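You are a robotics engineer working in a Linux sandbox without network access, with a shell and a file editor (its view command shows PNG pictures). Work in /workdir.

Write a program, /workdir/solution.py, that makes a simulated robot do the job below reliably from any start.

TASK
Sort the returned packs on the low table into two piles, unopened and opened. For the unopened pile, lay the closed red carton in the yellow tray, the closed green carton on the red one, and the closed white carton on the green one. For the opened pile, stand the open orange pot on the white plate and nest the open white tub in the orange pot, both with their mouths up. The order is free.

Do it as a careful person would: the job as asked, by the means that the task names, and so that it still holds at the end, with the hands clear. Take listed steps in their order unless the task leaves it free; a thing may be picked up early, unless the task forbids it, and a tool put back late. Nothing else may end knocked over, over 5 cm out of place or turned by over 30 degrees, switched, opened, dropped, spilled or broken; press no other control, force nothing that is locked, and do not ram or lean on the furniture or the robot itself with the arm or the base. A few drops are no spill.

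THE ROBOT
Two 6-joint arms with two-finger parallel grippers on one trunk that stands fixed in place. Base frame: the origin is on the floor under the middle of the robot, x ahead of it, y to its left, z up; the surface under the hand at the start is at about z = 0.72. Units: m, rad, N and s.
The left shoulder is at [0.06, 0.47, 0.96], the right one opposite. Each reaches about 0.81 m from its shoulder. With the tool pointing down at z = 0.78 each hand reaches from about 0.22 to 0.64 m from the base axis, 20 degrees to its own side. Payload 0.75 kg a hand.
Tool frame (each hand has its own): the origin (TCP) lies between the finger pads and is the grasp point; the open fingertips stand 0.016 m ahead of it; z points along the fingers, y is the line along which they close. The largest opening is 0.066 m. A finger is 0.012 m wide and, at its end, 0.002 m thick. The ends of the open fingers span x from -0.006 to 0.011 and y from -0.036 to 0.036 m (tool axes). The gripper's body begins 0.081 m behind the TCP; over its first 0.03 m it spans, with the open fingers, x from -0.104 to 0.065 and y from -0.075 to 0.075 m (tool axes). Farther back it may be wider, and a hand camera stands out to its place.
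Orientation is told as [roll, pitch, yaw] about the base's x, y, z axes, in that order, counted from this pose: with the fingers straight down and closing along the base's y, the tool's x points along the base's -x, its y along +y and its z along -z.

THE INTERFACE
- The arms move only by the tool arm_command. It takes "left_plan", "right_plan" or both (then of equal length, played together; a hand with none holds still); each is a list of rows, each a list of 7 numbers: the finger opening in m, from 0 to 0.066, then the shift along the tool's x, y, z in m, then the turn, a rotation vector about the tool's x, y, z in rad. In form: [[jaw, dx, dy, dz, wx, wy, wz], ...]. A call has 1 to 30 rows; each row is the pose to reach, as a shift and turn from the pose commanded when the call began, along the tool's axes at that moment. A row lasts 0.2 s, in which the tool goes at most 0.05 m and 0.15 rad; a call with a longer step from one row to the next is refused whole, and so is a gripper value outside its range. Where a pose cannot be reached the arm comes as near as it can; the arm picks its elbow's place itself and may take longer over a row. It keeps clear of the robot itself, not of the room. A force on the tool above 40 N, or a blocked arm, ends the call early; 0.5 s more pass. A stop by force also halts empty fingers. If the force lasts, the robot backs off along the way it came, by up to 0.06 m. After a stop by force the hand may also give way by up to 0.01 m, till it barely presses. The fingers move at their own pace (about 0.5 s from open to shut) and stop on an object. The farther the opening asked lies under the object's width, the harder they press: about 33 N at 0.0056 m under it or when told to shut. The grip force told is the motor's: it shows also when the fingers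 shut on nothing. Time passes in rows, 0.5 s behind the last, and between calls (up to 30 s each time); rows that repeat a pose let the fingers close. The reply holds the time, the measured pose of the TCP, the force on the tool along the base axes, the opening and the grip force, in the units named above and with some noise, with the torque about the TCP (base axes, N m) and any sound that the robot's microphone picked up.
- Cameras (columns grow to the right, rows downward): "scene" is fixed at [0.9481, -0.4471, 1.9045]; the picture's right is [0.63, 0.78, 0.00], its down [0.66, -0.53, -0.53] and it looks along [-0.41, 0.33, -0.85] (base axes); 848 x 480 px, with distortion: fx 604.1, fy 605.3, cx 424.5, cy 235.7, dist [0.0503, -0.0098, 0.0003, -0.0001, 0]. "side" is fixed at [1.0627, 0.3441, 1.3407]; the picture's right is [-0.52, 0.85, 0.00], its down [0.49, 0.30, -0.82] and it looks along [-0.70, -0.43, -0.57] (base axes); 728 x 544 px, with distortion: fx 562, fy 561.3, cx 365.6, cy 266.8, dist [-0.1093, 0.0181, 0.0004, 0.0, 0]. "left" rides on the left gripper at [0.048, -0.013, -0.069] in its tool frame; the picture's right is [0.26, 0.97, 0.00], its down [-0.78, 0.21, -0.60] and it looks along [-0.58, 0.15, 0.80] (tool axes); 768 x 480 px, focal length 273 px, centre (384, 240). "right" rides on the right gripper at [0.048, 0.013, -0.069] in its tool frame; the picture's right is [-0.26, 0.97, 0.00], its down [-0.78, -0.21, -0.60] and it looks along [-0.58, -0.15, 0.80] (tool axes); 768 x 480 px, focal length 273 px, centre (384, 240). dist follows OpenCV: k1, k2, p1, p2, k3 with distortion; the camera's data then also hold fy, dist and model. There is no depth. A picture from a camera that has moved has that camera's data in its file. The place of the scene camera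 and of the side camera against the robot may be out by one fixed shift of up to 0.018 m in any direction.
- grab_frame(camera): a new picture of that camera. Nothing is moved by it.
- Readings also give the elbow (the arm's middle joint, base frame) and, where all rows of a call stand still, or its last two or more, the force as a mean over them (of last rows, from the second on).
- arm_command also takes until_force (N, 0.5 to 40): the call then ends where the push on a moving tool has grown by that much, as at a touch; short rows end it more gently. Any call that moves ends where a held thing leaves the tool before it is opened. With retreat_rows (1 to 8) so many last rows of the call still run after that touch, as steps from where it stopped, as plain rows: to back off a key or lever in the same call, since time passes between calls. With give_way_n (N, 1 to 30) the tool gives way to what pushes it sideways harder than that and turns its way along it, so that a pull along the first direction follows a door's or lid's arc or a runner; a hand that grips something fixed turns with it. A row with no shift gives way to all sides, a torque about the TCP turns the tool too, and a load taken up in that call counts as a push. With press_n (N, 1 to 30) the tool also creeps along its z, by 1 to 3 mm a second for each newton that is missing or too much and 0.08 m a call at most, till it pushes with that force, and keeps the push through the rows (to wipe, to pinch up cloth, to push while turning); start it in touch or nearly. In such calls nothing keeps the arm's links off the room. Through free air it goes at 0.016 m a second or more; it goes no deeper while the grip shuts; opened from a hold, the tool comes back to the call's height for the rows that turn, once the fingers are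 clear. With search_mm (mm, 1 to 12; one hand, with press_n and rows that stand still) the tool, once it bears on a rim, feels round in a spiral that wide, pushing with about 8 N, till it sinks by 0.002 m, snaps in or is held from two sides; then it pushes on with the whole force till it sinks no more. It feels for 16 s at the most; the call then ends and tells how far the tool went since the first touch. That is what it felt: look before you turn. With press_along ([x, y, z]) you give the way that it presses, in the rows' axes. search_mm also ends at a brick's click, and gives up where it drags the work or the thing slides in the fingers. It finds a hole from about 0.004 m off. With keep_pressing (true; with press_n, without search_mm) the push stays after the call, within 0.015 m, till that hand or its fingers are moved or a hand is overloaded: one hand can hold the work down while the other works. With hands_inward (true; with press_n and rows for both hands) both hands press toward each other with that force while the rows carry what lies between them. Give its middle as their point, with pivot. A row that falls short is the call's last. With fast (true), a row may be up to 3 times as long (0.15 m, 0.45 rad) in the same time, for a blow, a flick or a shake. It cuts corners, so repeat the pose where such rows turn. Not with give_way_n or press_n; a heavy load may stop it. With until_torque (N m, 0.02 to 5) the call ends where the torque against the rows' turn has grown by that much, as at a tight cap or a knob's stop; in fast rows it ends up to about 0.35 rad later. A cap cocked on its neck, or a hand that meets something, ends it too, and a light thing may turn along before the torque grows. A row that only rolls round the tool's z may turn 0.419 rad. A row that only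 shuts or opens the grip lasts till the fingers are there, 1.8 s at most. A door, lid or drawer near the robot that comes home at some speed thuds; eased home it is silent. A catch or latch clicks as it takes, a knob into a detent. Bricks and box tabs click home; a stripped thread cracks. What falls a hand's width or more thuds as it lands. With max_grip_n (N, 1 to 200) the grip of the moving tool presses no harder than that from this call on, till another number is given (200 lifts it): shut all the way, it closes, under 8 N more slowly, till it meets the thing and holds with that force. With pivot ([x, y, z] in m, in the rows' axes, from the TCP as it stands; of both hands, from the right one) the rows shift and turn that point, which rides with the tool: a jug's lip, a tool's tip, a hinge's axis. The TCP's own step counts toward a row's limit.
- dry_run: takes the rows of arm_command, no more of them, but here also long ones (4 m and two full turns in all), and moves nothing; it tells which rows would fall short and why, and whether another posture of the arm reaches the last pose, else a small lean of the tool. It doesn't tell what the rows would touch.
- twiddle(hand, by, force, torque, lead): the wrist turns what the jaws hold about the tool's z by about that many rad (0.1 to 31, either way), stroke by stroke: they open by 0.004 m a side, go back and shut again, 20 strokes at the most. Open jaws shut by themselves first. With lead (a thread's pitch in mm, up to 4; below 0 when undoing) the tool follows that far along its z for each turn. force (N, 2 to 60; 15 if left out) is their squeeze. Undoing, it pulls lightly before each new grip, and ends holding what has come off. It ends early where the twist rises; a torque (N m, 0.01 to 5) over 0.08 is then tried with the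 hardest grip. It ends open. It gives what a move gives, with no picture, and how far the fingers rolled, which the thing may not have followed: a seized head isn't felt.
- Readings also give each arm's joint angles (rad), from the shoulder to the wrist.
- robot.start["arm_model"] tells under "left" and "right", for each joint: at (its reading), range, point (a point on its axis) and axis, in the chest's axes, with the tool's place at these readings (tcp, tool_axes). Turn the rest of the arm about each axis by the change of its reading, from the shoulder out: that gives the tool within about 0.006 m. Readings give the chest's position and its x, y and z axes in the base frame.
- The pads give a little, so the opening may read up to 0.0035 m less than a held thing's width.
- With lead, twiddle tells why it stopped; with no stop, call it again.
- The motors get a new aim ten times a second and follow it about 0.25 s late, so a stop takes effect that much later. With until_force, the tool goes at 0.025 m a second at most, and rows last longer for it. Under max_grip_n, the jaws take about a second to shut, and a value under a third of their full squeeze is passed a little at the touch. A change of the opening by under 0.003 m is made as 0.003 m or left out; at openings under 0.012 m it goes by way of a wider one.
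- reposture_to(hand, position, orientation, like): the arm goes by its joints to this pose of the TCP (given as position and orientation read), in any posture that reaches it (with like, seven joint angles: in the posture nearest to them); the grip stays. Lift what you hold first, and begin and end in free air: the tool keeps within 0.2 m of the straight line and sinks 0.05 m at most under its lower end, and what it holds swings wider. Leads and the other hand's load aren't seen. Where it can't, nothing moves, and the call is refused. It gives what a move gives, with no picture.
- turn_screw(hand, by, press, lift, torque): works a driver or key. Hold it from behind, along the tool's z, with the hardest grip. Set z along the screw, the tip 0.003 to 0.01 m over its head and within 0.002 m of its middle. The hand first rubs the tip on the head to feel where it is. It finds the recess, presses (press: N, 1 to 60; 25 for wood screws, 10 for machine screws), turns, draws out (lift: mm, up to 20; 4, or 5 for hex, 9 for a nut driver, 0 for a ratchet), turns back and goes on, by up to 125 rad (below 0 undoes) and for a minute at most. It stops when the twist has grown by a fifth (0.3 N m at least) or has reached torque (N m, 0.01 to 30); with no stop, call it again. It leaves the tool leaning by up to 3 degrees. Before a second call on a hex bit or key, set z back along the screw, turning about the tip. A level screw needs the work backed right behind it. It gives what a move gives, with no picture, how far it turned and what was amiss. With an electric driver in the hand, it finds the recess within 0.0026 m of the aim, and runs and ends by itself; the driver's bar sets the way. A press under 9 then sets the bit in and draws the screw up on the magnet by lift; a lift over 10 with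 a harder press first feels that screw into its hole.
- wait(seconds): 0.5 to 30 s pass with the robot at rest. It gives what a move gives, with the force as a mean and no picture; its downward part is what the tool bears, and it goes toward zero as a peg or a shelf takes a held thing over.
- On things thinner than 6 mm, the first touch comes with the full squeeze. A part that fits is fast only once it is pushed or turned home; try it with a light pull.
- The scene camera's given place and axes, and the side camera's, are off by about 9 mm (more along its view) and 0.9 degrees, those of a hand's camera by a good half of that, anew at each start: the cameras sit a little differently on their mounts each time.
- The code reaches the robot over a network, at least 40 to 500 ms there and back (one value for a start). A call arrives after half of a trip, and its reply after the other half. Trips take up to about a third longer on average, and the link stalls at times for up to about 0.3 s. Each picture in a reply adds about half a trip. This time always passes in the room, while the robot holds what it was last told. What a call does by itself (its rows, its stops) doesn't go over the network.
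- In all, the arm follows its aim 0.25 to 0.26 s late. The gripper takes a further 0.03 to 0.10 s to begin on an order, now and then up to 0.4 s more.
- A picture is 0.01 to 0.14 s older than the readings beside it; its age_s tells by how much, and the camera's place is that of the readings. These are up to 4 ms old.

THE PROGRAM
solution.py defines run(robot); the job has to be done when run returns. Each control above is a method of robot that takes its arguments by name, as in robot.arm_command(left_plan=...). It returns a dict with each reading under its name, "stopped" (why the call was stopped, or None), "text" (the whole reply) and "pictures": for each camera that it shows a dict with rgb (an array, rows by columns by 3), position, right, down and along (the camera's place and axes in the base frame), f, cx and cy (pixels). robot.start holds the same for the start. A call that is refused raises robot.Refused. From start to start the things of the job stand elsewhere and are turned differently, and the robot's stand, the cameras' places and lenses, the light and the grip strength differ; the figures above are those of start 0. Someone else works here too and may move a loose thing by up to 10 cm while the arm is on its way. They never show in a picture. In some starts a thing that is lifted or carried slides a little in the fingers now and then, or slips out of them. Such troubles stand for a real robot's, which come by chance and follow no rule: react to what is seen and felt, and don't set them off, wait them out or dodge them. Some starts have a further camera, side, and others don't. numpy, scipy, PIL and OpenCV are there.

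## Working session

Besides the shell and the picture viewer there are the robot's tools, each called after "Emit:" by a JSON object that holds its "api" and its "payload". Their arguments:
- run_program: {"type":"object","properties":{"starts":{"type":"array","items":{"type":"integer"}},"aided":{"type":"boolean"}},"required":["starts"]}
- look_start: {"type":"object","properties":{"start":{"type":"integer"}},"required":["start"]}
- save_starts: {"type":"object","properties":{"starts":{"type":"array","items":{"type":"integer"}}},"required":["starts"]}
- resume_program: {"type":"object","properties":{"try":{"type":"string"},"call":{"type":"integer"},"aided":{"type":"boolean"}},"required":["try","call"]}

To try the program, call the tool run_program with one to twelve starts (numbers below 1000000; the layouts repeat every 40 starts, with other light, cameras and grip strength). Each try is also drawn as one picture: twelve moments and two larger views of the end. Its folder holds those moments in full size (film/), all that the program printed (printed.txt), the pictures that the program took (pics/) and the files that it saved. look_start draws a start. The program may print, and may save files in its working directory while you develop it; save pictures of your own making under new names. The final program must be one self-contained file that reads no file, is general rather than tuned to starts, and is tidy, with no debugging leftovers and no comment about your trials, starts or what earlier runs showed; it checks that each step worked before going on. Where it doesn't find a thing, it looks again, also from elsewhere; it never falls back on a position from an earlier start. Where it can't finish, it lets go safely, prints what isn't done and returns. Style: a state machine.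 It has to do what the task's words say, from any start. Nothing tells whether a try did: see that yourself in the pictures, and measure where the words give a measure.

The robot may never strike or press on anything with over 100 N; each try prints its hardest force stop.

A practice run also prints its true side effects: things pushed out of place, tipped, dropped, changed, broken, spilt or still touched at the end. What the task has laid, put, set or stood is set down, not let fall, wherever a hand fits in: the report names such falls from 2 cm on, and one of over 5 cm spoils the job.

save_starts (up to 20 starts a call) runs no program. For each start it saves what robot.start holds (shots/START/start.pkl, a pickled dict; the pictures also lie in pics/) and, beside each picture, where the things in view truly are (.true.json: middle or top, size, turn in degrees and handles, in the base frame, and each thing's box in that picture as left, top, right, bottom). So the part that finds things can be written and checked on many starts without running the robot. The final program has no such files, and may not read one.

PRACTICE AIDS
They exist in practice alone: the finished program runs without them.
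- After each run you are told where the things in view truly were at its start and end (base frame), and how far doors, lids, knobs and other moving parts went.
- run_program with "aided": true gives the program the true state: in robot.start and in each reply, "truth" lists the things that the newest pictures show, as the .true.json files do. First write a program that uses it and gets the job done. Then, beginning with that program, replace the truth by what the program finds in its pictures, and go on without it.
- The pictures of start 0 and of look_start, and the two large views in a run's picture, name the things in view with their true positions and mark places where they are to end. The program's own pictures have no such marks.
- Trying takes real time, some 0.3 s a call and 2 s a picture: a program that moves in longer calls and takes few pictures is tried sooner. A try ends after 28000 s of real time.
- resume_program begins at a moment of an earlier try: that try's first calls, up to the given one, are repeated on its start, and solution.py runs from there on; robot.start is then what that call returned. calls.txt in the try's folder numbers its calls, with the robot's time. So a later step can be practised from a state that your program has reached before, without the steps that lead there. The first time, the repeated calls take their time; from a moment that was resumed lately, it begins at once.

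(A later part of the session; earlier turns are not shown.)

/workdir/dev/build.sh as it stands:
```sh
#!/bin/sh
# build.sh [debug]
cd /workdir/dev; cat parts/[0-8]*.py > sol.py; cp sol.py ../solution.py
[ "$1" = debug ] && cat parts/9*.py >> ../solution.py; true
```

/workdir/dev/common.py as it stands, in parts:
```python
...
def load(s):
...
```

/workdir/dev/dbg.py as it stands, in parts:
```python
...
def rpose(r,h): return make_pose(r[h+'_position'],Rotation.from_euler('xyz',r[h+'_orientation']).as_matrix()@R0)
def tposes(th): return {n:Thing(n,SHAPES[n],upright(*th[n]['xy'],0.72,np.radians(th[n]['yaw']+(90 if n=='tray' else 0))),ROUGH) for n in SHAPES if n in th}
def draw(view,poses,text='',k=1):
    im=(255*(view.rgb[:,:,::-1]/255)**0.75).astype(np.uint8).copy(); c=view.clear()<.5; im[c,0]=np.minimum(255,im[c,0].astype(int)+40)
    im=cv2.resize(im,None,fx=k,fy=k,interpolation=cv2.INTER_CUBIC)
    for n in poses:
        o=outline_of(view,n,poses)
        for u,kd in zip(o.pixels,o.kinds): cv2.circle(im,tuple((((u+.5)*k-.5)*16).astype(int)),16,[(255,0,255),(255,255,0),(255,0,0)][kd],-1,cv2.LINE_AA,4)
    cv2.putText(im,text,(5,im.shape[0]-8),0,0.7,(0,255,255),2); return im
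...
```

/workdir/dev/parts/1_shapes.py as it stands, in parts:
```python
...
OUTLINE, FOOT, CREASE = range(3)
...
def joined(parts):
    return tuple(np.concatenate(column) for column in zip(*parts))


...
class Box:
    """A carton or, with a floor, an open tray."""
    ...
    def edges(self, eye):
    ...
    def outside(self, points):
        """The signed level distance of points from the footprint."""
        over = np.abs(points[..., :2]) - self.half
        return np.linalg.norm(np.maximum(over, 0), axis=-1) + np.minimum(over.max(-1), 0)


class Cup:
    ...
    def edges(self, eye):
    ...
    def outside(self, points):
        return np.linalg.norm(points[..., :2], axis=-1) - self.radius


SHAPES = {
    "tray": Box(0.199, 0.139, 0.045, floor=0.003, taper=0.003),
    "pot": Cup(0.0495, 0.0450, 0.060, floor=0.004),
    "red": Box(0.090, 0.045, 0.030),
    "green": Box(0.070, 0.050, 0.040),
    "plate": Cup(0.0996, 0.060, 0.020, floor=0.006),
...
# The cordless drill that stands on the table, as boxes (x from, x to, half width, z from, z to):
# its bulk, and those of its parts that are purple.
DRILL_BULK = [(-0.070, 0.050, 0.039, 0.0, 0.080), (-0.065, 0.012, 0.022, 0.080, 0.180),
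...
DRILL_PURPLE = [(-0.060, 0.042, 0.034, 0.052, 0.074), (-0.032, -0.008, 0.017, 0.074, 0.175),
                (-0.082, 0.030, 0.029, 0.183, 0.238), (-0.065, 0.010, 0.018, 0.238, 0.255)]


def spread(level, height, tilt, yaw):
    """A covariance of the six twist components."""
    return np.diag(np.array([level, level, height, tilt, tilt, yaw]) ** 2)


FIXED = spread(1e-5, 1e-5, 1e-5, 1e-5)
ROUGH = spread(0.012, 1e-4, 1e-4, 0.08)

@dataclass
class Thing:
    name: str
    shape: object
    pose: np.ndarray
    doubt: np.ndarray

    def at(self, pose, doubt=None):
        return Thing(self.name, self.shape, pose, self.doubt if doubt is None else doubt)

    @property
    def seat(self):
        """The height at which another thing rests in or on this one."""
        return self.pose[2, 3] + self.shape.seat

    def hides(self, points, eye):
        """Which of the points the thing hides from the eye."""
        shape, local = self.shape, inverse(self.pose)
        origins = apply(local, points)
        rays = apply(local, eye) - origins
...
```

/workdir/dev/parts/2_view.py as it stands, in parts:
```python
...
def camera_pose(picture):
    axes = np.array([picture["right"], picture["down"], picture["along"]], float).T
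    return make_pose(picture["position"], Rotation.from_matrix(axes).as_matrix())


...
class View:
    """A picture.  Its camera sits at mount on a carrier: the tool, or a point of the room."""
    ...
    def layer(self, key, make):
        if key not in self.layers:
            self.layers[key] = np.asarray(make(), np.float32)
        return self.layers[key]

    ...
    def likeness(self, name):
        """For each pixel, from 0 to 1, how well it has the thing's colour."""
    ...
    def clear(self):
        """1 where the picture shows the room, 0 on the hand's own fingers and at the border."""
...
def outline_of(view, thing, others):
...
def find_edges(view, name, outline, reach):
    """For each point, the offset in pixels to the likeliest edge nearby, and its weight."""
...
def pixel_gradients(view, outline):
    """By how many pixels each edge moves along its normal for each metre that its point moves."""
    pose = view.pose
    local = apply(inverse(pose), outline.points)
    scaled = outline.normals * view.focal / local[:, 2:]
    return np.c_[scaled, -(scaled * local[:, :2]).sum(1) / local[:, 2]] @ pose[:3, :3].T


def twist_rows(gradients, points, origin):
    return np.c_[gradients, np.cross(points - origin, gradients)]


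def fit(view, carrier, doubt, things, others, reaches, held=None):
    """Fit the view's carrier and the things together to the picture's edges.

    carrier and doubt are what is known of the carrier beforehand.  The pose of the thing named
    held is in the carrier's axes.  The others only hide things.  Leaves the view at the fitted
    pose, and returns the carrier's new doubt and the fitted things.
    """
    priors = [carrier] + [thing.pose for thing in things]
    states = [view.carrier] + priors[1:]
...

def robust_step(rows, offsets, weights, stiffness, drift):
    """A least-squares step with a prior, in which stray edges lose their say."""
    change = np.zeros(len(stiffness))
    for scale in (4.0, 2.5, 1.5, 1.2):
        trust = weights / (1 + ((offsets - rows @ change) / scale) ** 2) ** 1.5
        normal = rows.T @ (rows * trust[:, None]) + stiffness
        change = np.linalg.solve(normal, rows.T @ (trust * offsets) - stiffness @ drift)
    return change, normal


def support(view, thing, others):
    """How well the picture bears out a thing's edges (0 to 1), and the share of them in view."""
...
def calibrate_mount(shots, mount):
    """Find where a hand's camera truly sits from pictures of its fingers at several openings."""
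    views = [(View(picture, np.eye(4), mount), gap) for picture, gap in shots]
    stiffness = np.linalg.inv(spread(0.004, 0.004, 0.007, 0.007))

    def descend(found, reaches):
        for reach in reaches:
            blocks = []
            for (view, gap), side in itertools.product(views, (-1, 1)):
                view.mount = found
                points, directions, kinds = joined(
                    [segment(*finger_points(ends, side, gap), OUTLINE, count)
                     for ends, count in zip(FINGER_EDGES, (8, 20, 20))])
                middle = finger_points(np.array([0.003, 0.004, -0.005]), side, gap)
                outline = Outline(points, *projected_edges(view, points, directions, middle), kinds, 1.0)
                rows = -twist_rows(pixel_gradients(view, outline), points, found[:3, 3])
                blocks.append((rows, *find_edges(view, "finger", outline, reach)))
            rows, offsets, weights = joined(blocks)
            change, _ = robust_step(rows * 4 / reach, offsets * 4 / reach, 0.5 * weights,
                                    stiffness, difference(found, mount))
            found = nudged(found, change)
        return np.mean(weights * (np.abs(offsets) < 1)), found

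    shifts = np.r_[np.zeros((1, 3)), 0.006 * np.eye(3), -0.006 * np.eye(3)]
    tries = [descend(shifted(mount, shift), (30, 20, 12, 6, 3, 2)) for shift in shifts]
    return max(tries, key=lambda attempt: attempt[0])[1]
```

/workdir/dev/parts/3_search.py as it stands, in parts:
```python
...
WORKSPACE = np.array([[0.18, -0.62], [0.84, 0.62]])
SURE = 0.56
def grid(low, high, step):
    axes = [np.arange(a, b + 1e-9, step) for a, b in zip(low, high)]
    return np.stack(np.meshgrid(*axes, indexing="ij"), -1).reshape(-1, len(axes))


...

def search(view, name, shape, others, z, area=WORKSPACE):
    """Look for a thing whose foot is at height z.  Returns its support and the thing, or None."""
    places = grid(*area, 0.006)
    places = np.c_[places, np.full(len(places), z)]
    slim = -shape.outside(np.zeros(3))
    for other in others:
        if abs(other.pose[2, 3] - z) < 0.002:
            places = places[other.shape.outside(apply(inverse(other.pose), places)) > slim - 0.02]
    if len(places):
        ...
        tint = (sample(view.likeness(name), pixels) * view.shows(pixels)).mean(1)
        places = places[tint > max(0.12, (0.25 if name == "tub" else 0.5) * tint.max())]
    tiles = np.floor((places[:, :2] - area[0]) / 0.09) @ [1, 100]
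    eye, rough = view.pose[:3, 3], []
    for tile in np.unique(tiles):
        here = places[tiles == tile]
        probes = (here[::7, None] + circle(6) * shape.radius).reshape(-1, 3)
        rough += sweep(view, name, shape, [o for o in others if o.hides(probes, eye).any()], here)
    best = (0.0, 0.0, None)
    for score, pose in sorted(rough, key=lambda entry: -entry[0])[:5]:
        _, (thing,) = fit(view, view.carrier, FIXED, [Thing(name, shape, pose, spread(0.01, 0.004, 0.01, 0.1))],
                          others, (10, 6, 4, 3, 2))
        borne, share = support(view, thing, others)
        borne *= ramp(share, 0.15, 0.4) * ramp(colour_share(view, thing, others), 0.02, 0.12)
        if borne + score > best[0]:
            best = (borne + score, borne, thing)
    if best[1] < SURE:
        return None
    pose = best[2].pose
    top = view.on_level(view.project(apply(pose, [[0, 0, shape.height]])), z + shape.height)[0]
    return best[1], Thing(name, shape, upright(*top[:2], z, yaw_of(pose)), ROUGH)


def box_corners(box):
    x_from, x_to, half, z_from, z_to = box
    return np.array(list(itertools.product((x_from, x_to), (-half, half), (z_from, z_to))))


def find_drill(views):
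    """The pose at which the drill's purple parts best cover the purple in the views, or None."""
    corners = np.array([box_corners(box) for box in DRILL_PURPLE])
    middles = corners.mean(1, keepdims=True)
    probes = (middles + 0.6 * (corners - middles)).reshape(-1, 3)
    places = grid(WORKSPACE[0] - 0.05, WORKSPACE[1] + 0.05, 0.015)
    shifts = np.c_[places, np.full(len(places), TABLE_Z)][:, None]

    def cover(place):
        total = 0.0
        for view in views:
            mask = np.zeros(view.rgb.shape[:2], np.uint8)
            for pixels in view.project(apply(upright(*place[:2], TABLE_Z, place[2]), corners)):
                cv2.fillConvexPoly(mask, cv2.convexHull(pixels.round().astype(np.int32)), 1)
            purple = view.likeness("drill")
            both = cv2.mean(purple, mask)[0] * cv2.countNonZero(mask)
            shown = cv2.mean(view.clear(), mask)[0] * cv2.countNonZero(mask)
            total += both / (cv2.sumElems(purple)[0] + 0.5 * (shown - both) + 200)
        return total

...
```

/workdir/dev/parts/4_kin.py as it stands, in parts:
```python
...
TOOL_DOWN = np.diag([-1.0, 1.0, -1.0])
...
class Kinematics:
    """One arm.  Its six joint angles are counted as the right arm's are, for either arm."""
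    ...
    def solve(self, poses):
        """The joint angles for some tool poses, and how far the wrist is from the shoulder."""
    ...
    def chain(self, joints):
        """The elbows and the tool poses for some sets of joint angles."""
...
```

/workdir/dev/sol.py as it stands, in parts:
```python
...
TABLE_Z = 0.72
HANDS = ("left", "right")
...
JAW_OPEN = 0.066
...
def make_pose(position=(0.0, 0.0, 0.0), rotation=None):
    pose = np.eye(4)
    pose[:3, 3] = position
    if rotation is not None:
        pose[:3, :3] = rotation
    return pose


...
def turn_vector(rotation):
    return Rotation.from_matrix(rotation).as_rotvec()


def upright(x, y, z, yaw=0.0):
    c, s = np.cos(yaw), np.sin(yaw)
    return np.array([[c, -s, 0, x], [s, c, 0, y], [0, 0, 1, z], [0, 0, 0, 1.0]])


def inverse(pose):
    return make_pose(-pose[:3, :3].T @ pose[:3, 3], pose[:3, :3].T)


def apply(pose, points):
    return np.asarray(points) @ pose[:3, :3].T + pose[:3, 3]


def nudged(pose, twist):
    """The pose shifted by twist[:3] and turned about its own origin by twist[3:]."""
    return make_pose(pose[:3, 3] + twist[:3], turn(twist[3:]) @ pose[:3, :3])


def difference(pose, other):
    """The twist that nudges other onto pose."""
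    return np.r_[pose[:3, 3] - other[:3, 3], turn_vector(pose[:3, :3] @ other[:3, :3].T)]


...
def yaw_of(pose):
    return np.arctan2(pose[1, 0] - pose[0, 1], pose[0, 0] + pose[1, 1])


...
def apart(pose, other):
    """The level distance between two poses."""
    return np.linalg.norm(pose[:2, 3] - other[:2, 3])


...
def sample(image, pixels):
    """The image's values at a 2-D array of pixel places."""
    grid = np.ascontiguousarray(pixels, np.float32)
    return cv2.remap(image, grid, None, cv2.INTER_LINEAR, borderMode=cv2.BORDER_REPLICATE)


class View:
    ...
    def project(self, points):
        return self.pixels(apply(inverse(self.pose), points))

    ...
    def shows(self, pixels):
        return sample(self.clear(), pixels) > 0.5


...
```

```bash
cd /workdir/dev
python3 - <<'E'
s=open('parts/2_view.py').read()
a=s.index('def fit('); b=s.index('def robust_step')
s=s[:a]+'''def fit(view, things, priors, doubt, others, reaches, held=None):
    """Fit the view's carrier and the things together to the picture's edges.

    priors are the poses known beforehand (the carrier's, then the things'), doubt is their joint
    covariance.  The pose of the thing named held is in the carrier's axes.  The others only hide
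    things.  Leaves the view at the fitted pose; returns the fitted things and the new doubt.
    """
    states = [view.carrier] + [thing.pose for thing in things]
    normal = stiffness = np.linalg.inv(doubt)
    for reach in reaches:
        placed = [thing.at(view.carrier @ state if thing.name == held else state)
                  for thing, state in zip(things, states[1:])]
        blocks = []
        for index, thing in enumerate(placed, 1):
            outline = outline_of(view, thing, placed + list(others))
            if len(outline.points) < 6:
                continue
            offsets, weights = find_edges(view, thing.name, outline, reach)
            gradients = pixel_gradients(view, outline)
            rows = np.zeros((len(offsets), len(stiffness)))
            own = twist_rows(gradients, outline.points, thing.pose[:3, 3])
            if thing.name == held:
                own = own @ np.kron(np.eye(2), view.carrier[:3, :3])
            else:
                rows[:, :6] = -twist_rows(gradients, outline.points, view.carrier[:3, 3])
            rows[:, 6 * index:6 * index + 6] = own
            noise = np.hypot(reach / 4, 0.0005 * np.linalg.norm(gradients, axis=1))
            blocks.append((rows / noise[:, None], offsets / noise,
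                           weights * np.where(outline.kinds == OUTLINE, 0.25, 0.12)))
        if not blocks:
            break
        drift = np.concatenate([difference(*pair) for pair in zip(states, priors)])
        change, normal = robust_step(*joined(blocks), stiffness, drift)
        states = [nudged(state, twist) for state, twist in zip(states, change.reshape(-1, 6))]
        view.carrier = states[0]
    return [thing.at(state) for thing, state in zip(things, states[1:])], np.linalg.inv(normal)


'''+s[b:]
open('parts/2_view.py','w').write(s)
s=open('parts/1_shapes.py').read()
a=s.index('FIXED = '); b=s.index('    @property\n    def seat')
s=s[:a]+'''@dataclass
class Thing:
    name: str
    shape: object
    pose: np.ndarray

    def at(self, pose):
        return Thing(self.name, self.shape, pose)

    def distance(self, points):
        """How far points are from the thing; the tray counts by its walls alone."""
        local = apply(inverse(self.pose), points)
        level, above = self.shape.outside(local), local[..., 2] - self.shape.height
        if self.name == "tray":
            level = np.maximum(level, -0.006 - level)
        return np.hypot(np.maximum(level, 0), np.maximum(above, 0)) + np.minimum(np.maximum(level, above), 0)

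'''+s[b:]
open('parts/1_shapes.py','w').write(s)
s=open('parts/3_search.py').read()
s=s.replace('''        _, (thing,) = fit(view, view.carrier, FIXED, [Thing(name, shape, pose, spread(0.01, 0.004, 0.01, 0.1))],
                          others, (10, 6, 4, 3, 2))
''','''        (thing,), _ = fit(view, [Thing(name, shape, pose)], [view.carrier, pose], doubt, others,
                          (10, 6, 4, 3, 2))
''').replace("    best = (0.0, 0.0, None)\n","    doubt = block_diag(spread(1e-5, 1e-5, 1e-5, 1e-5), spread(0.01, 0.004, lean, 0.1))\n    best = (0.0, 0.0, None)\n").replace("z, area=WORKSPACE):","z, area=WORKSPACE, lean=0.01):").replace(", yaw_of(pose)), ROUGH)",", yaw_of(pose)))")
s=s.replace('''            purple = view.likeness("drill")
''','''            purple = view.layer("purple", lambda: view.likeness("drill") * view.clear())
''')
open('parts/3_search.py','w').write(s)
s=open('dbg.py').read().replace(",ROUGH) for",") for").replace("o=outline_of(view,n,poses)","o=outline_of(view,n,poses)")
open('dbg.py','w').write(s)
E
cat > parts/5_arm.py <<'E'
# ---------------------------------------------------------------------------------------------
# Moving an arm
# ---------------------------------------------------------------------------------------------

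# Half the angle by which each joint's command has to swing back before the joint follows.
PLAY = np.array([0.002, 0.016, 0.006, 0.002, 0.004, 0.002])


class Trouble(Exception):
    """A step didn't go as it should."""


def line(start, end, count):
    """Poses along the straight way from start (left out) to end."""
    twist = difference(end, start)
    return np.array([nudged(start, twist * k / count) for k in range(1, count + 1)])


def steps_between(start, end, shift, angle):
    twist = difference(end, start)
    return int(max(np.linalg.norm(twist[:3]) / shift, np.linalg.norm(twist[3:]) / angle)) + 1


class Arm:
    """An arm, steered in true poses: it allows for the error of its readings and for friction.

    The error is linear in a vector that the cameras keep up to date (see Map): offsets of the
    joints, turns about the wrist's axes, a twist of the tool, and a part that holds only nearby.
    """
    ERROR_SPREAD = np.r_[[0.004] * 5, [0.025] * 2, [0.003] * 3, 0.035, 0.035, 0.05,
                         [0.002] * 3, [0.008] * 3]

    def __init__(self, robot, hand):
        self.robot, self.hand = robot, hand
        self.kinematics = Kinematics(hand, robot.start)
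        self.error = np.zeros(len(self.ERROR_SPREAD))
        self.way = np.zeros(6)
        self.note(robot.start)
        self.aim, self.jaw, self.squeeze = self.reading, JAW_OPEN, 200
        self.nominal_mount = inverse(self.reading) @ camera_pose(self.picture())
        self.mount = self.nominal_mount

    def note(self, reply):
        angles = Rotation.from_euler("xyz", reply[f"{self.hand}_orientation"])
        self.reading = make_pose(reply[f"{self.hand}_position"], angles.as_matrix() @ TOOL_DOWN)
        self.gap = reply[f"{self.hand}_finger_gap"]

    def picture(self):
        return self.robot.grab_frame(camera=self.hand)["pictures"][self.hand]

    def error_rows(self, reading):
        """The twist from read to true pose for each unit of the error vector."""
        jacobian = self.kinematics.jacobian(self.kinematics.joints(reading))
        wrist = jacobian[:, 3:5] * np.repeat([0, 1], 3)[:, None]
        return np.c_[jacobian[:, :5], wrist, np.kron(np.eye(2), reading[:3, :3]), np.eye(6)]

    @property
    def pose(self):
        return nudged(self.reading, self.error_rows(self.reading) @ self.error)

    def as_read(self, poses):
        """What the arm will read at these true poses."""
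        offset = inverse(self.pose) @ self.reading
        return poses @ offset

    def reading_at(self, pose):
        return nudged(pose, -self.error_rows(self.as_read(pose)) @ self.error)

    def send(self, aims, jaw):
        """Command a run of poses, in as many calls as it takes."""
        self.jaw = jaw
        for first in range(0, len(aims), 30):
            chunk = inverse(self.aim) @ aims[first:first + 30]
            rows = [[float(v) for v in (jaw, *step[:3, 3], *turn_vector(step[:3, :3]))] for step in chunk]
            reply = self.robot.arm_command(**{f"{self.hand}_plan": rows}, max_grip_n=self.squeeze)
            self.note(reply)
            self.aim = self.aim @ chunk[-1]
            if reply["stopped"] or "short" in reply["text"]:
                self.aim, self.way = self.reading, np.zeros(6)
                raise Trouble(f"the {self.hand} arm stopped: {reply['stopped'] or 'out of reach'}")

    def follow(self, poses, pace=0.03, jaw=None):
        """Go through true poses, at most pace metres a row."""
        kinematics, last, dense = self.kinematics, self.reading, []
        for pose in poses:
            target = self.reading_at(pose)
            dense += list(line(last, target, steps_between(last, target, pace, min(0.11, 6 * pace))))
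            last = target
        begin = kinematics.joints(self.reading)
        lead = kinematics.joints(self.aim) - begin
        joints, way, turned, commands = kinematics.solve(np.array(dense))[0], self.way, begin, []
        for row in joints:
            moving = np.abs(row - turned) > 0.0015
            way = np.where(moving, np.sign(row - turned), way)
            turned = np.where(moving, row, turned)
            commands.append(row + lead + PLAY * (way - self.way))
        aims, last = [], self.aim
        for aim in kinematics.chain(np.array(commands))[1]:
            aims += list(line(last, aim, steps_between(last, aim, 0.048, 0.14)))
            last = aim
        self.way = way
        self.send(np.array(aims + [last]), self.jaw if jaw is None else jaw)

    def settle(self, pose, within=0.001, pace=0.012):
        """Go to a pose and correct what is left over.  Returns how far off the tool stays."""
        for _ in range(6):
            self.follow([pose], pace)
            left = difference(pose, self.pose)
            off = max(np.linalg.norm(left[:3]), 0.08 * np.linalg.norm(left[3:]))
            if off < within:
                break
        return off

    def set_jaw(self, jaw, squeeze=200):
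        self.squeeze = squeeze
        self.send(np.array([self.aim] * 3), jaw)


E
cat > parts/6_map.py <<'E'
# ---------------------------------------------------------------------------------------------
# What is known of the room: one Kalman filter over the things, the cameras and the arms' errors
# ---------------------------------------------------------------------------------------------

LOOSE = spread(0.03, 0.0005, 0.002, 0.15)
SET_DOWN = spread(0.004, 0.001, 0.005, 0.06)
GRIPPED = spread(0.003, 0.003, 0.05, 0.05)
CREEP = spread(0.0005, 1e-5, 1e-5, 0.006)


def lying_ways(shape):
    """The shapes that a thing can have at rest, the present one first."""
    if shape.is_open:
        return [shape]
    a, b, c = sorted((shape.length, shape.width, shape.height))
    return sorted([Box(c, b, a), Box(c, a, b), Box(b, a, c)], key=lambda box: box.height != shape.height)


def area_around(pose, reach):
    return np.array([pose[:2, 3] - reach, pose[:2, 3] + reach])


class Map:
    def __init__(self, robot, arms):
        self.robot, self.arms = robot, arms
        fixed = [name for name in robot.start["pictures"] if name not in HANDS]
        self.cameras = {name: camera_pose(robot.start["pictures"][name]) for name in fixed}
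        doubts = {hand: np.diag(Arm.ERROR_SPREAD ** 2) for hand in HANDS}
        doubts.update({name: spread(0.011, 0.011, 0.01, 0.01) for name in fixed})
        doubts.update({name: LOOSE for name in SHAPES})
        ends = np.cumsum([len(doubt) for doubt in doubts.values()])
        self.slots = {key: np.arange(end - len(doubts[key]), end) for key, end in zip(doubts, ends)}
        self.doubt = block_diag(*doubts.values())
        self.looked_from = {hand: arms[hand].reading for hand in HANDS}
        self.things, self.lost, self.drill = {}, {}, None
        self.held = self.holder = None

    def standing(self, but=()):
        return [thing for name, thing in self.things.items() if name not in but]

    def reset(self, key, doubt):
        slot = self.slots[key]
        self.doubt[slot, :] = self.doubt[:, slot] = 0
        self.doubt[np.ix_(slot, slot)] = doubt

    def loosen(self, key, doubt):
        slot = self.slots[key][-len(doubt):]
        self.doubt[np.ix_(slot, slot)] += doubt

    def put(self, thing, doubt):
        self.things[thing.name] = thing
        self.lost.pop(thing.name, None)
        self.reset(thing.name, doubt)

    def lose(self, name):
        if name in self.things:
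            self.lost[name] = self.things.pop(name)

    def take(self, name, arm):
        thing = self.things.pop(name)
        self.held, self.holder = thing.at(inverse(arm.pose) @ thing.pose), arm
        self.reset(name, GRIPPED)
        self.loosen(arm.hand, spread(0.001, 0.002, 0.01, 0.005))

    def let_go(self, z):
        thing, pose = self.held, self.holder.pose @ self.held.pose
        self.loosen(self.holder.hand, spread(0.001, 0.002, 0.01, 0.005))
        self.held = self.holder = None
        self.put(thing.at(upright(*pose[:2, 3], z, yaw_of(pose))), SET_DOWN)

    def view(self, camera, picture=None):
        """A new picture, at the pose that the filter expects."""
        if camera not in HANDS:
            picture = picture or self.robot.grab_frame(camera=camera)["pictures"][camera]
            self.loosen(camera, spread(0.001, 0.001, 0.001, 0.001))
            return View(picture, self.cameras[camera], np.eye(4))
        arm = self.arms[camera]
        picture = picture or arm.picture()
        arm.reading = camera_pose(picture) @ inverse(arm.nominal_mount)
        moved = difference(arm.reading, self.looked_from[camera])
        self.looked_from[camera] = arm.reading
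        kept = np.exp(-0.04 - np.linalg.norm(moved[:3]) / 0.3 - np.linalg.norm(moved[3:]) / 1.5)
        nearby = self.slots[camera][-6:]
        arm.error[-6:] *= kept
        self.doubt[nearby, :] *= kept
        self.doubt[:, nearby] *= kept
        self.loosen(camera, np.diag(Arm.ERROR_SPREAD[-6:] ** 2) * (1 - kept ** 2))
        return View(picture, arm.pose, arm.mount, arm.gap)

    def hiders(self):
        """All things at their places in the room, the held one included."""
        carried = [self.held.at(self.holder.pose @ self.held.pose)] if self.held else []
        return self.standing() + carried

    def match(self, camera, view, starts=()):
        """Fit the known things to a view and learn from those that the picture bears out.

        starts are things as a search found them in this view.  Returns, for each thing that
        should show, its support and the share of its edges in view.
        """
        held = self.held.name if self.held and self.holder.hand == camera else None
        hiders, expected = self.hiders(), view.carrier
        known = {thing.name: thing for thing in self.standing() + [self.held] * bool(held)}
        for name in known:
            self.loosen(name, GRIPPED / 2 if name == held else CREEP)
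        names = [thing.name for thing in hiders
                 if thing.name in known and outline_of(view, thing, hiders).share > 0.12]
        begin = {**known, **{thing.name: thing for thing in starts}}

        def attempt(names, things, reaches):
            rows = np.zeros((6 + 6 * len(names), len(self.doubt)))
            rows[:6, self.slots[camera]] = (self.arms[camera].error_rows(self.arms[camera].reading)
                                            if camera in HANDS else np.eye(6))
            for index, name in enumerate(names, 1):
                rows[6 * index:6 * index + 6, self.slots[name]] = np.eye(6)
            priors = [expected] + [known[name].pose for name in names]
            others = [thing for thing in hiders if thing.name not in names]
            things, doubt = fit(view, things, priors, rows @ self.doubt @ rows.T, others, reaches, held)
            placed = [thing.at(view.carrier @ thing.pose) if thing.name == held else thing for thing in things]
            seen = {thing.name: support(view, thing, placed + others) for thing in placed}
            drift = [difference(*pair) for pair in zip([view.carrier] + [t.pose for t in things], priors)]
            return seen, things, view.carrier, rows, np.concatenate(drift), doubt

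        def merit(result):
            seen, _, _, rows, drift, _ = result
            surprise = drift @ np.linalg.solve(rows @ self.doubt @ rows.T, drift)
            return sum(np.sqrt(share) * max(borne - 0.3, 0) for borne, share in seen.values()) - 0.002 * surprise

        results = []
        for reaches in ((8, 6, 4, 3, 2), (18, 12, 8, 5, 3, 2), (32, 22, 14, 8, 5, 3, 2)):
            view.carrier = expected
            results.append(attempt(names, [begin[name] for name in names], reaches))
        result = max(results, key=merit)
        seen = result[0]
        good = [thing for thing in result[1] if seen[thing.name][0] > SURE - 0.08]
        if len(good) < len(names):
            view.carrier = result[2] if good else expected
            result = attempt([thing.name for thing in good], good, (6, 4, 3, 2))
        view.carrier = result[2]
        self.learn(*result[3:])
        return {**seen, **result[0]}

    def learn(self, rows, drift, doubt):
        """Carry what a fit found over to all that the filter holds."""
        before = rows @ self.doubt @ rows.T
        gain = np.linalg.solve(before, rows @ self.doubt).T
        change = gain @ drift
        self.doubt -= gain @ (before - doubt) @ gain.T
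        self.doubt = (self.doubt + self.doubt.T) / 2
        for hand, arm in self.arms.items():
            arm.error += change[self.slots[hand]]
        for name, pose in self.cameras.items():
            self.cameras[name] = nudged(pose, change[self.slots[name]])
        for thing in self.standing() + [self.held] * bool(self.held):
            thing.pose = nudged(thing.pose, change[self.slots[thing.name]])

    def look(self, camera):
        return self.match(camera, self.view(camera))

    def find(self, name, view):
        """Search a view for a thing: on the table and on other things, in each way it can lie."""
        others = [thing for thing in self.hiders() if thing.name != name]
        last = self.lost.get(name)
        if last is None:
            return search(view, name, SHAPES[name], others, TABLE_Z, lean=0.03)
        levels = [(TABLE_Z, np.clip(area_around(last.pose, 0.16), *WORKSPACE))]
        if name not in ("tray", "plate"):
            levels += [(base.seat, area_around(base.pose, base.shape.radius))
                       for base in self.standing() if apart(base.pose, last.pose) < 0.25]
        best = None
        for choices in (levels, [(TABLE_Z, WORKSPACE)]):
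            for shape in lying_ways(last.shape):
                for z, area in choices:
                    found = search(view, name, shape, others, z, area)
                    if found and (best is None or found[0] > best[0]):
                        best = found
                if best and best[0] > 0.75:
                    return best
        return best

    def scan(self, camera, picture=None, afresh=False):
        """Take a picture, check the known things in it and search it for the missing ones.

        With afresh, the known things are searched for as well, for a camera not yet tied in.
        """
        view, starts = self.view(camera, picture), []
        for thing in self.standing() if afresh else ():
            found = search(view, thing.name, thing.shape, starts, thing.pose[2, 3],
                           area_around(thing.pose, 0.09), lean=0.06)
            if found:
                twist = (yaw_of(found[1].pose) - yaw_of(thing.pose) + np.pi / 2) % np.pi - np.pi / 2
                yaw = yaw_of(thing.pose) + (0 if thing.shape.is_round else twist)
                starts.append(thing.at(upright(*found[1].pose[:3, 3], yaw)))
        seen = self.match(camera, view, starts) if self.things else {}
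        added = False
        for name in SHAPES:
            if name not in self.things and not (self.held and self.held.name == name):
                found = self.find(name, view)
                if found:
                    self.put(found[1], LOOSE)
                    added = True
        return view, self.match(camera, view) if added else seen


E
cat > t6.py <<'E'
# survey replay on run-004 logs
from dbg import *
import time
class Fake:
    def __init__(s,st): s.start=st
    def grab_frame(s,camera): return {'pictures':s.start['pictures']}
def err(m,P): return ' '.join(f"{n[:2]}{(t.pose[:2,3]-P[n].pose[:2,3])*1e3}" for n,t in m.things.items())
for s in eval(sys.argv[1]):
    st,th=load(s); P=tposes(th); rb=Fake(st); arms={h:Arm(rb,h) for h in HANDS}; m=Map(rb,arms); t=time.time(); views=[]
    for h in HANDS: arms[h].mount=calibrate_mount([(st['pictures'][h],.066)],arms[h].mount)
    out=''
    for i,c in enumerate(['scene']+list(HANDS)):
        v,seen=m.scan(c,afresh=i>0); views.append(v); out+=' '+c[0]+':'+','.join(f'{a:.1f}' for a,b in seen.values() if b>.3)
    E=np.array([t.pose[:2,3]-P[n].pose[:2,3] for n,t in m.things.items()])*1e3
    views[0].carrier=m.cameras['scene']; d=find_drill(views)
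    print(s,len(m.things),out,'mean',E.mean(0),'rel',abs(E-E.mean(0)).max().round(1),'drill',None if d is None else np.r_[(d[:2,3]-th['gun']['xy'])*1e3-E.mean(0),(np.degrees(yaw_of(d))-th['gun']['yaw']+180)%360-180].round(),round(time.time()-t))
E
./build.sh; export OMP_NUM_THREADS=1 OPENBLAS_NUM_THREADS=1; (python3 t6.py "range(14)" > /tmp/o1 2>&1 & python3 t6.py "[17,20,24,25,26,27,28,29,33,34,36,38]" > /tmp/o2 2>&1; wait); cat /tmp/o1 /tmp/o2
```

```text
0 7  s:0.9,0.9,0.9,0.9,1.0,0.9 l:0.8,0.9,0.8,0.9 r:0.9,0.7,0.7,1.0,0.9 mean [ 2.8 -1.8] rel 2.8 drill [ 5.  0. -1.] 11
1 7  s:0.8,0.9,0.9,0.9,1.0,0.9,1.0 l:0.8,0.8,0.8,0.9,0.9 r:0.9,0.9,1.0,1.0 mean [0.1 0.5] rel 2.8 drill [-5. -3. -1.] 12
2 7  s:0.8,0.9,0.8,0.8,1.0,0.9,0.9 l:0.8,0.9,1.0,0.8 r:0.9,0.8,1.0,0.9 mean [ -7.6 -10. ] rel 1.2 drill [ -5. -11. -11.] 9
3 7  s:0.8,0.9,0.8,0.8,1.0,0.9,0.9 l:0.7,0.9,0.9,0.8,0.8,0.9 r:0.8,0.9,1.0,0.9,0.9 mean [-0.6 -0.7] rel 2.7 drill [4. 4. 2.] 9
4 7  s:0.8,0.8,0.8,0.8,1.0,0.7,0.9 l:0.8,0.9,0.8,0.8,0.9,0.9 r:0.9,0.8,0.9,0.9,0.9 mean [ 2.4 -3.3] rel 3.4 drill [ 9.  2. -2.] 11
5 7  s:0.8,0.8,0.9,0.8,1.0,0.9,0.9 l:0.8,0.9,0.9,0.8,0.9,0.9 r:0.8,0.9,0.9,0.8,1.0,0.9 mean [-1.7  0.6] rel 2.4 drill [ 3. -1.  0.] 10
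6 7  s:0.8,0.9,0.8,0.8,1.0,0.9,0.9 l:0.9,0.9,0.7,1.0,0.9 r:0.8,0.8,0.8,1.0,0.8,0.9 mean [-7.3 -4.4] rel 4.6 drill [  6. -13. 179.] 11
7 7  s:0.9,0.8,0.9,0.9,1.0,0.9,0.9 l:0.8,0.9,0.9,0.9 r:0.9,0.9,0.9,0.8,1.0,0.9 mean [ 0.4 -4.2] rel 1.9 drill [-1. -4. -1.] 10
8 7  s:0.9,0.8,0.8,0.9,1.0,0.9,0.8 l:0.8,0.9,0.9,0.8,0.9,0.9 r:0.8,0.9,0.9,1.0,0.9 mean [-0.5 -2. ] rel 1.4 drill [ 4.  0. -2.] 12
9 7  s:0.8,0.9,0.9,0.8,1.0,0.9,0.9 l:0.7,0.8,0.8,0.9 r:0.8,0.9,0.9,0.8,1.0,0.9,0.9 mean [-1.5  2.3] rel 2.0 drill [  3. -18. 179.] 13
10 7  s:0.8,0.8,0.9,0.8,1.0,0.9,0.9 l:0.7,0.9,0.9,0.8,0.9 r:0.9,0.8,1.0,1.0 mean [1.2 3.5] rel 2.1 drill [ 4. -1. -2.] 9
11 7  s:0.8,0.8,0.9,0.9,1.0,0.9,0.9 l:0.9,0.9,1.0,0.9 r:0.5,0.8,0.8,0.8,1.0,0.9 mean [-1.9 -0.6] rel 4.8 drill [ 2. -0.  3.] 10
12 7  s:0.8,0.8,0.8,0.9,1.0,0.9 l:0.7,0.8,0.8,0.8,0.8 r:0.8,0.8,0.8,1.0,0.8 mean [-4.7 -0.8] rel 5.3 drill [  8.  -5. 176.] 11
13 7  s:0.7,0.9,0.8,0.9,1.0,0.9,0.9 l:0.7,0.9,0.9,0.9,1.0,0.9 r:0.8,0.9,1.0,1.0,0.9 mean [ 2.4 -0.1] rel 1.8 drill [-2. -2. -3.] 9
17 7  s:0.8,0.9,0.8,0.9,1.0,0.9,0.9 l:0.9,0.9,0.9,0.9,0.9 r:0.9,0.9,0.8,1.0,0.8 mean [-4.3  0. ] rel 1.8 drill [ 1. -0.  3.] 11
20 7  s:0.8,0.9,0.9,0.8,1.0,0.9,0.9 l:0.8,0.8,0.9,0.9 r:0.9,1.0,0.8,0.8,0.9 mean [-0.9 -2.8] rel 2.2 drill [-2. -2. -4.] 10
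24 7  s:0.8,0.9,0.9,0.8,1.0,0.9,0.9 l:0.8,1.0,0.9,0.9 r:0.5,0.8,0.8,0.7,1.0,0.9 mean [-3.6  1.3] rel 2.4 drill [  -3.  -24. -166.] 15
25 7  s:0.9,0.9,0.9,0.8,1.0,0.9,0.9 l:0.9,0.9,0.9,0.8,1.0 r:0.9,0.9,1.0,1.0 mean [-1.   1.6] rel 2.1 drill [  -4.  -16. -172.] 8
26 7  s:0.8,0.8,0.8,0.8,1.0,0.9,0.9 l:0.8,0.9,0.9,0.9,0.9 r:0.7,0.9,0.8,0.9,1.0,1.0 mean [2.4 1.7] rel 2.0 drill [4. 8. 2.] 9
27 7  s:0.8,0.8,0.9,0.8,1.0,0.8,0.9 l:0.9,0.9,1.0,0.8,0.8,1.0 r:0.8,0.8,0.8,1.0,0.9,0.9 mean [-1.5 -3.1] rel 1.6 drill [-0. -3.  4.] 10
28 7  s:0.8,0.8,0.9,0.9,1.0,0.9,0.9 l:0.9,0.9,0.8,0.9,0.9,0.9 r:0.5,0.9,0.7,0.7,1.0,0.9,0.9 mean [-0.4  5.3] rel 6.1 drill [-5. -7. -6.] 10
29 7  s:0.8,0.9,0.8,0.9,1.0,0.9,0.9 l:0.8,0.7,0.8,0.8,0.9,0.9 r:0.8,0.9,0.9,1.0,1.0,0.9 mean [0.4 1.2] rel 1.6 drill [4. 0. 1.] 11
33 7  s:0.8,0.9,0.8,0.8,1.0,0.9,0.9 l:0.8,0.9,0.9,0.9,0.9 r:0.8,0.8,0.9,1.0,0.9 mean [-4.6 -7.2] rel 2.6 drill [  4. -11. 178.] 10
34 7  s:0.9,0.8,0.9,0.9,0.9,0.8,0.9 l:0.8,0.9,0.8,0.9,0.9,0.9 r:0.8,1.0,0.9,0.9 mean [-2.1 -0.2] rel 2.4 drill [ 3.  9. -6.] 11
36 7  s:0.8,0.9,0.8,0.9,1.0,0.9,1.0 l:0.8,0.8,0.9,0.8,0.9,0.9 r:0.8,0.9,0.8,1.0,0.9,0.9 mean [-0.2 -1.6] rel 3.2 drill [ 7. -0. -2.] 12
38 7  s:0.8,0.9,0.9,0.9,1.0,0.9,0.9 l:0.8,1.0,0.8 r:1.0,0.9,0.9,0.9,0.8 mean [-4.2 -3.6] rel 2.5 drill [ -9.  -7. -10.] 10
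```

```bash
cd /workdir/dev
python3 - <<'E'
s=open('parts/3_search.py').read()
a=s.index('def find_drill')
s=s[:a]+'''def drill_match(view, pose, corners):
    """The purple that the drill would cover at a pose, and all purple shown or expected."""
    purple = view.layer("purple", lambda: (view.likeness("drill") * view.clear())[::2, ::2])
    clear = view.layer("half clear", lambda: view.clear()[::2, ::2])
    local = apply(inverse(view.pose) @ pose, corners)
    if local[..., 2].min() < 0.03:
        return 0.0, cv2.sumElems(purple)[0]
    mask, pixels = np.zeros(purple.shape, np.uint8), (view.pixels(local) * 4).astype(np.int32)
    for index in np.argsort(-np.linalg.norm(local.mean(1), axis=1)):
        cv2.fillConvexPoly(mask, cv2.convexHull(pixels[index]), int(index < len(DRILL_PURPLE)), shift=3)
    both, shown = (cv2.mean(layer, mask)[0] * cv2.countNonZero(mask) for layer in (purple, clear))
    return both, cv2.sumElems(purple)[0] + 0.7 * (shown - both)


def find_drill(views):
    """The pose at which the drill best explains the purple in the views, or None."""
    corners = np.array([box_corners(box) for box in DRILL_PURPLE + DRILL_BLACK])
    middles = corners.mean(1, keepdims=True)
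    probes = (middles + 0.6 * (corners - middles))[:len(DRILL_PURPLE)].reshape(-1, 3)
    places = grid(WORKSPACE[0] - 0.05, WORKSPACE[1] + 0.05, 0.015)
    shifts = np.c_[places, np.full(len(places), TABLE_Z)][:, None]

    def misfit(place):
        pose = upright(*place[:2], TABLE_Z, place[2])
        both, either = np.transpose([drill_match(view, pose, corners) for view in views])
        return 1 - (both / np.sqrt(either + 100)).sum() / (either / np.sqrt(either + 100) + 1).sum()

    def refined(seed):
        simplex = seed + np.r_[np.zeros((1, 3)), np.diag([0.012, 0.012, 0.2])]
        return minimize(misfit, seed, method="Nelder-Mead", options={"initial_simplex": simplex, "maxfev": 70})

    seeds = []
    for yaw in np.arange(12) * np.pi / 6:
        scores = 0.0
        for view in views:
            pixels = view.project(apply(upright(0, 0, 0, yaw), probes) + shifts)
            scores = scores + (sample(view.likeness("drill"), pixels) * view.shows(pixels)).mean(1)
        seeds.append(np.r_[places[scores.argmax()], yaw])
    results = sorted(map(refined, sorted(seeds, key=misfit)[:5]), key=lambda result: result.fun)
    place = results[0].x
    reversed_place = place + [-0.04 * np.cos(place[2]), -0.04 * np.sin(place[2]), np.pi]
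    best = min(refined(place), refined(reversed_place), key=lambda result: result.fun)
    return upright(*best.x[:2], TABLE_Z, best.x[2]) if best.fun < 0.75 else None


'''
open('parts/3_search.py','w').write(s)
s=open('parts/1_shapes.py').read()
s=s.replace("0.018, 0.238, 0.255)]\n","0.018, 0.238, 0.255)]\nDRILL_BLACK = [(-0.125, -0.082, 0.026, 0.175, 0.238), (-0.060, -0.032, 0.017, 0.080, 0.175),\n               (0.030, 0.085, 0.020, 0.190, 0.230)]\n").replace("those of its parts that are purple.","its purple parts, and the dark ones that may hide them.")
open('parts/1_shapes.py','w').write(s)
E
./build.sh; cat > t7.py <<'E'
from dbg import *
np.set_printoptions(precision=3)
V=[]
for s,cam,c,m,q,_ in pickle.load(open('views.pkl','rb')):
    if q<.6: continue
    st,th=load(s); v=View(st['pictures'][cam],c,m,.066 if cam in HANDS else None); T=upright(*th['gun']['xy'],.72,np.radians(95 if th['gun']['yaw']>0 else -85))
    b,e=drill_match(v,T,np.array([box_corners(b) for b in DRILL_PURPLE+DRILL_BLACK]))
    if b>100:
        v.layers={k:v.layers[k].copy() for k in('purple','half clear')}; v.rgb=None; V.append((v,T))
B=np.array(DRILL_PURPLE+DRILL_BLACK)
def f(B):
    c=np.array([box_corners(b) for b in B]); r=np.array([drill_match(v,T,c) for v,T in V]); return (r[:,0]/r[:,1]).mean()
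best=f(B); print(len(V),best)
for step in(.006,.004,.004,.002,.002,.001):
    for i in np.ndindex(B.shape):
        for sg in(1,-1):
            C=B.copy(); C[i]+=sg*step; x=f(C)
            if x>best+1e-4: best,B=x,C; break
    print(best)
print(B)
E
time python3 t7.py
```

```text
121 0.6848617426836439
0.8050786611421696
0.8311031887924649
0.8344586365481921
0.8417903512143269
0.8432511188912062
0.8443461387292502
[[-0.059  0.04   0.032  0.06   0.072]
 [-0.036 -0.014  0.011  0.08   0.183]
 [-0.086  0.028  0.023  0.197  0.23 ]
 [-0.061  0.008  0.012  0.238  0.255]
 [-0.123 -0.086  0.022  0.183  0.233]
 [-0.055 -0.036  0.013  0.097  0.161]
 [ 0.03   0.085  0.02   0.19   0.23 ]]
real	0m16.394s
user	0m15.885s
sys	0m0.745s
```

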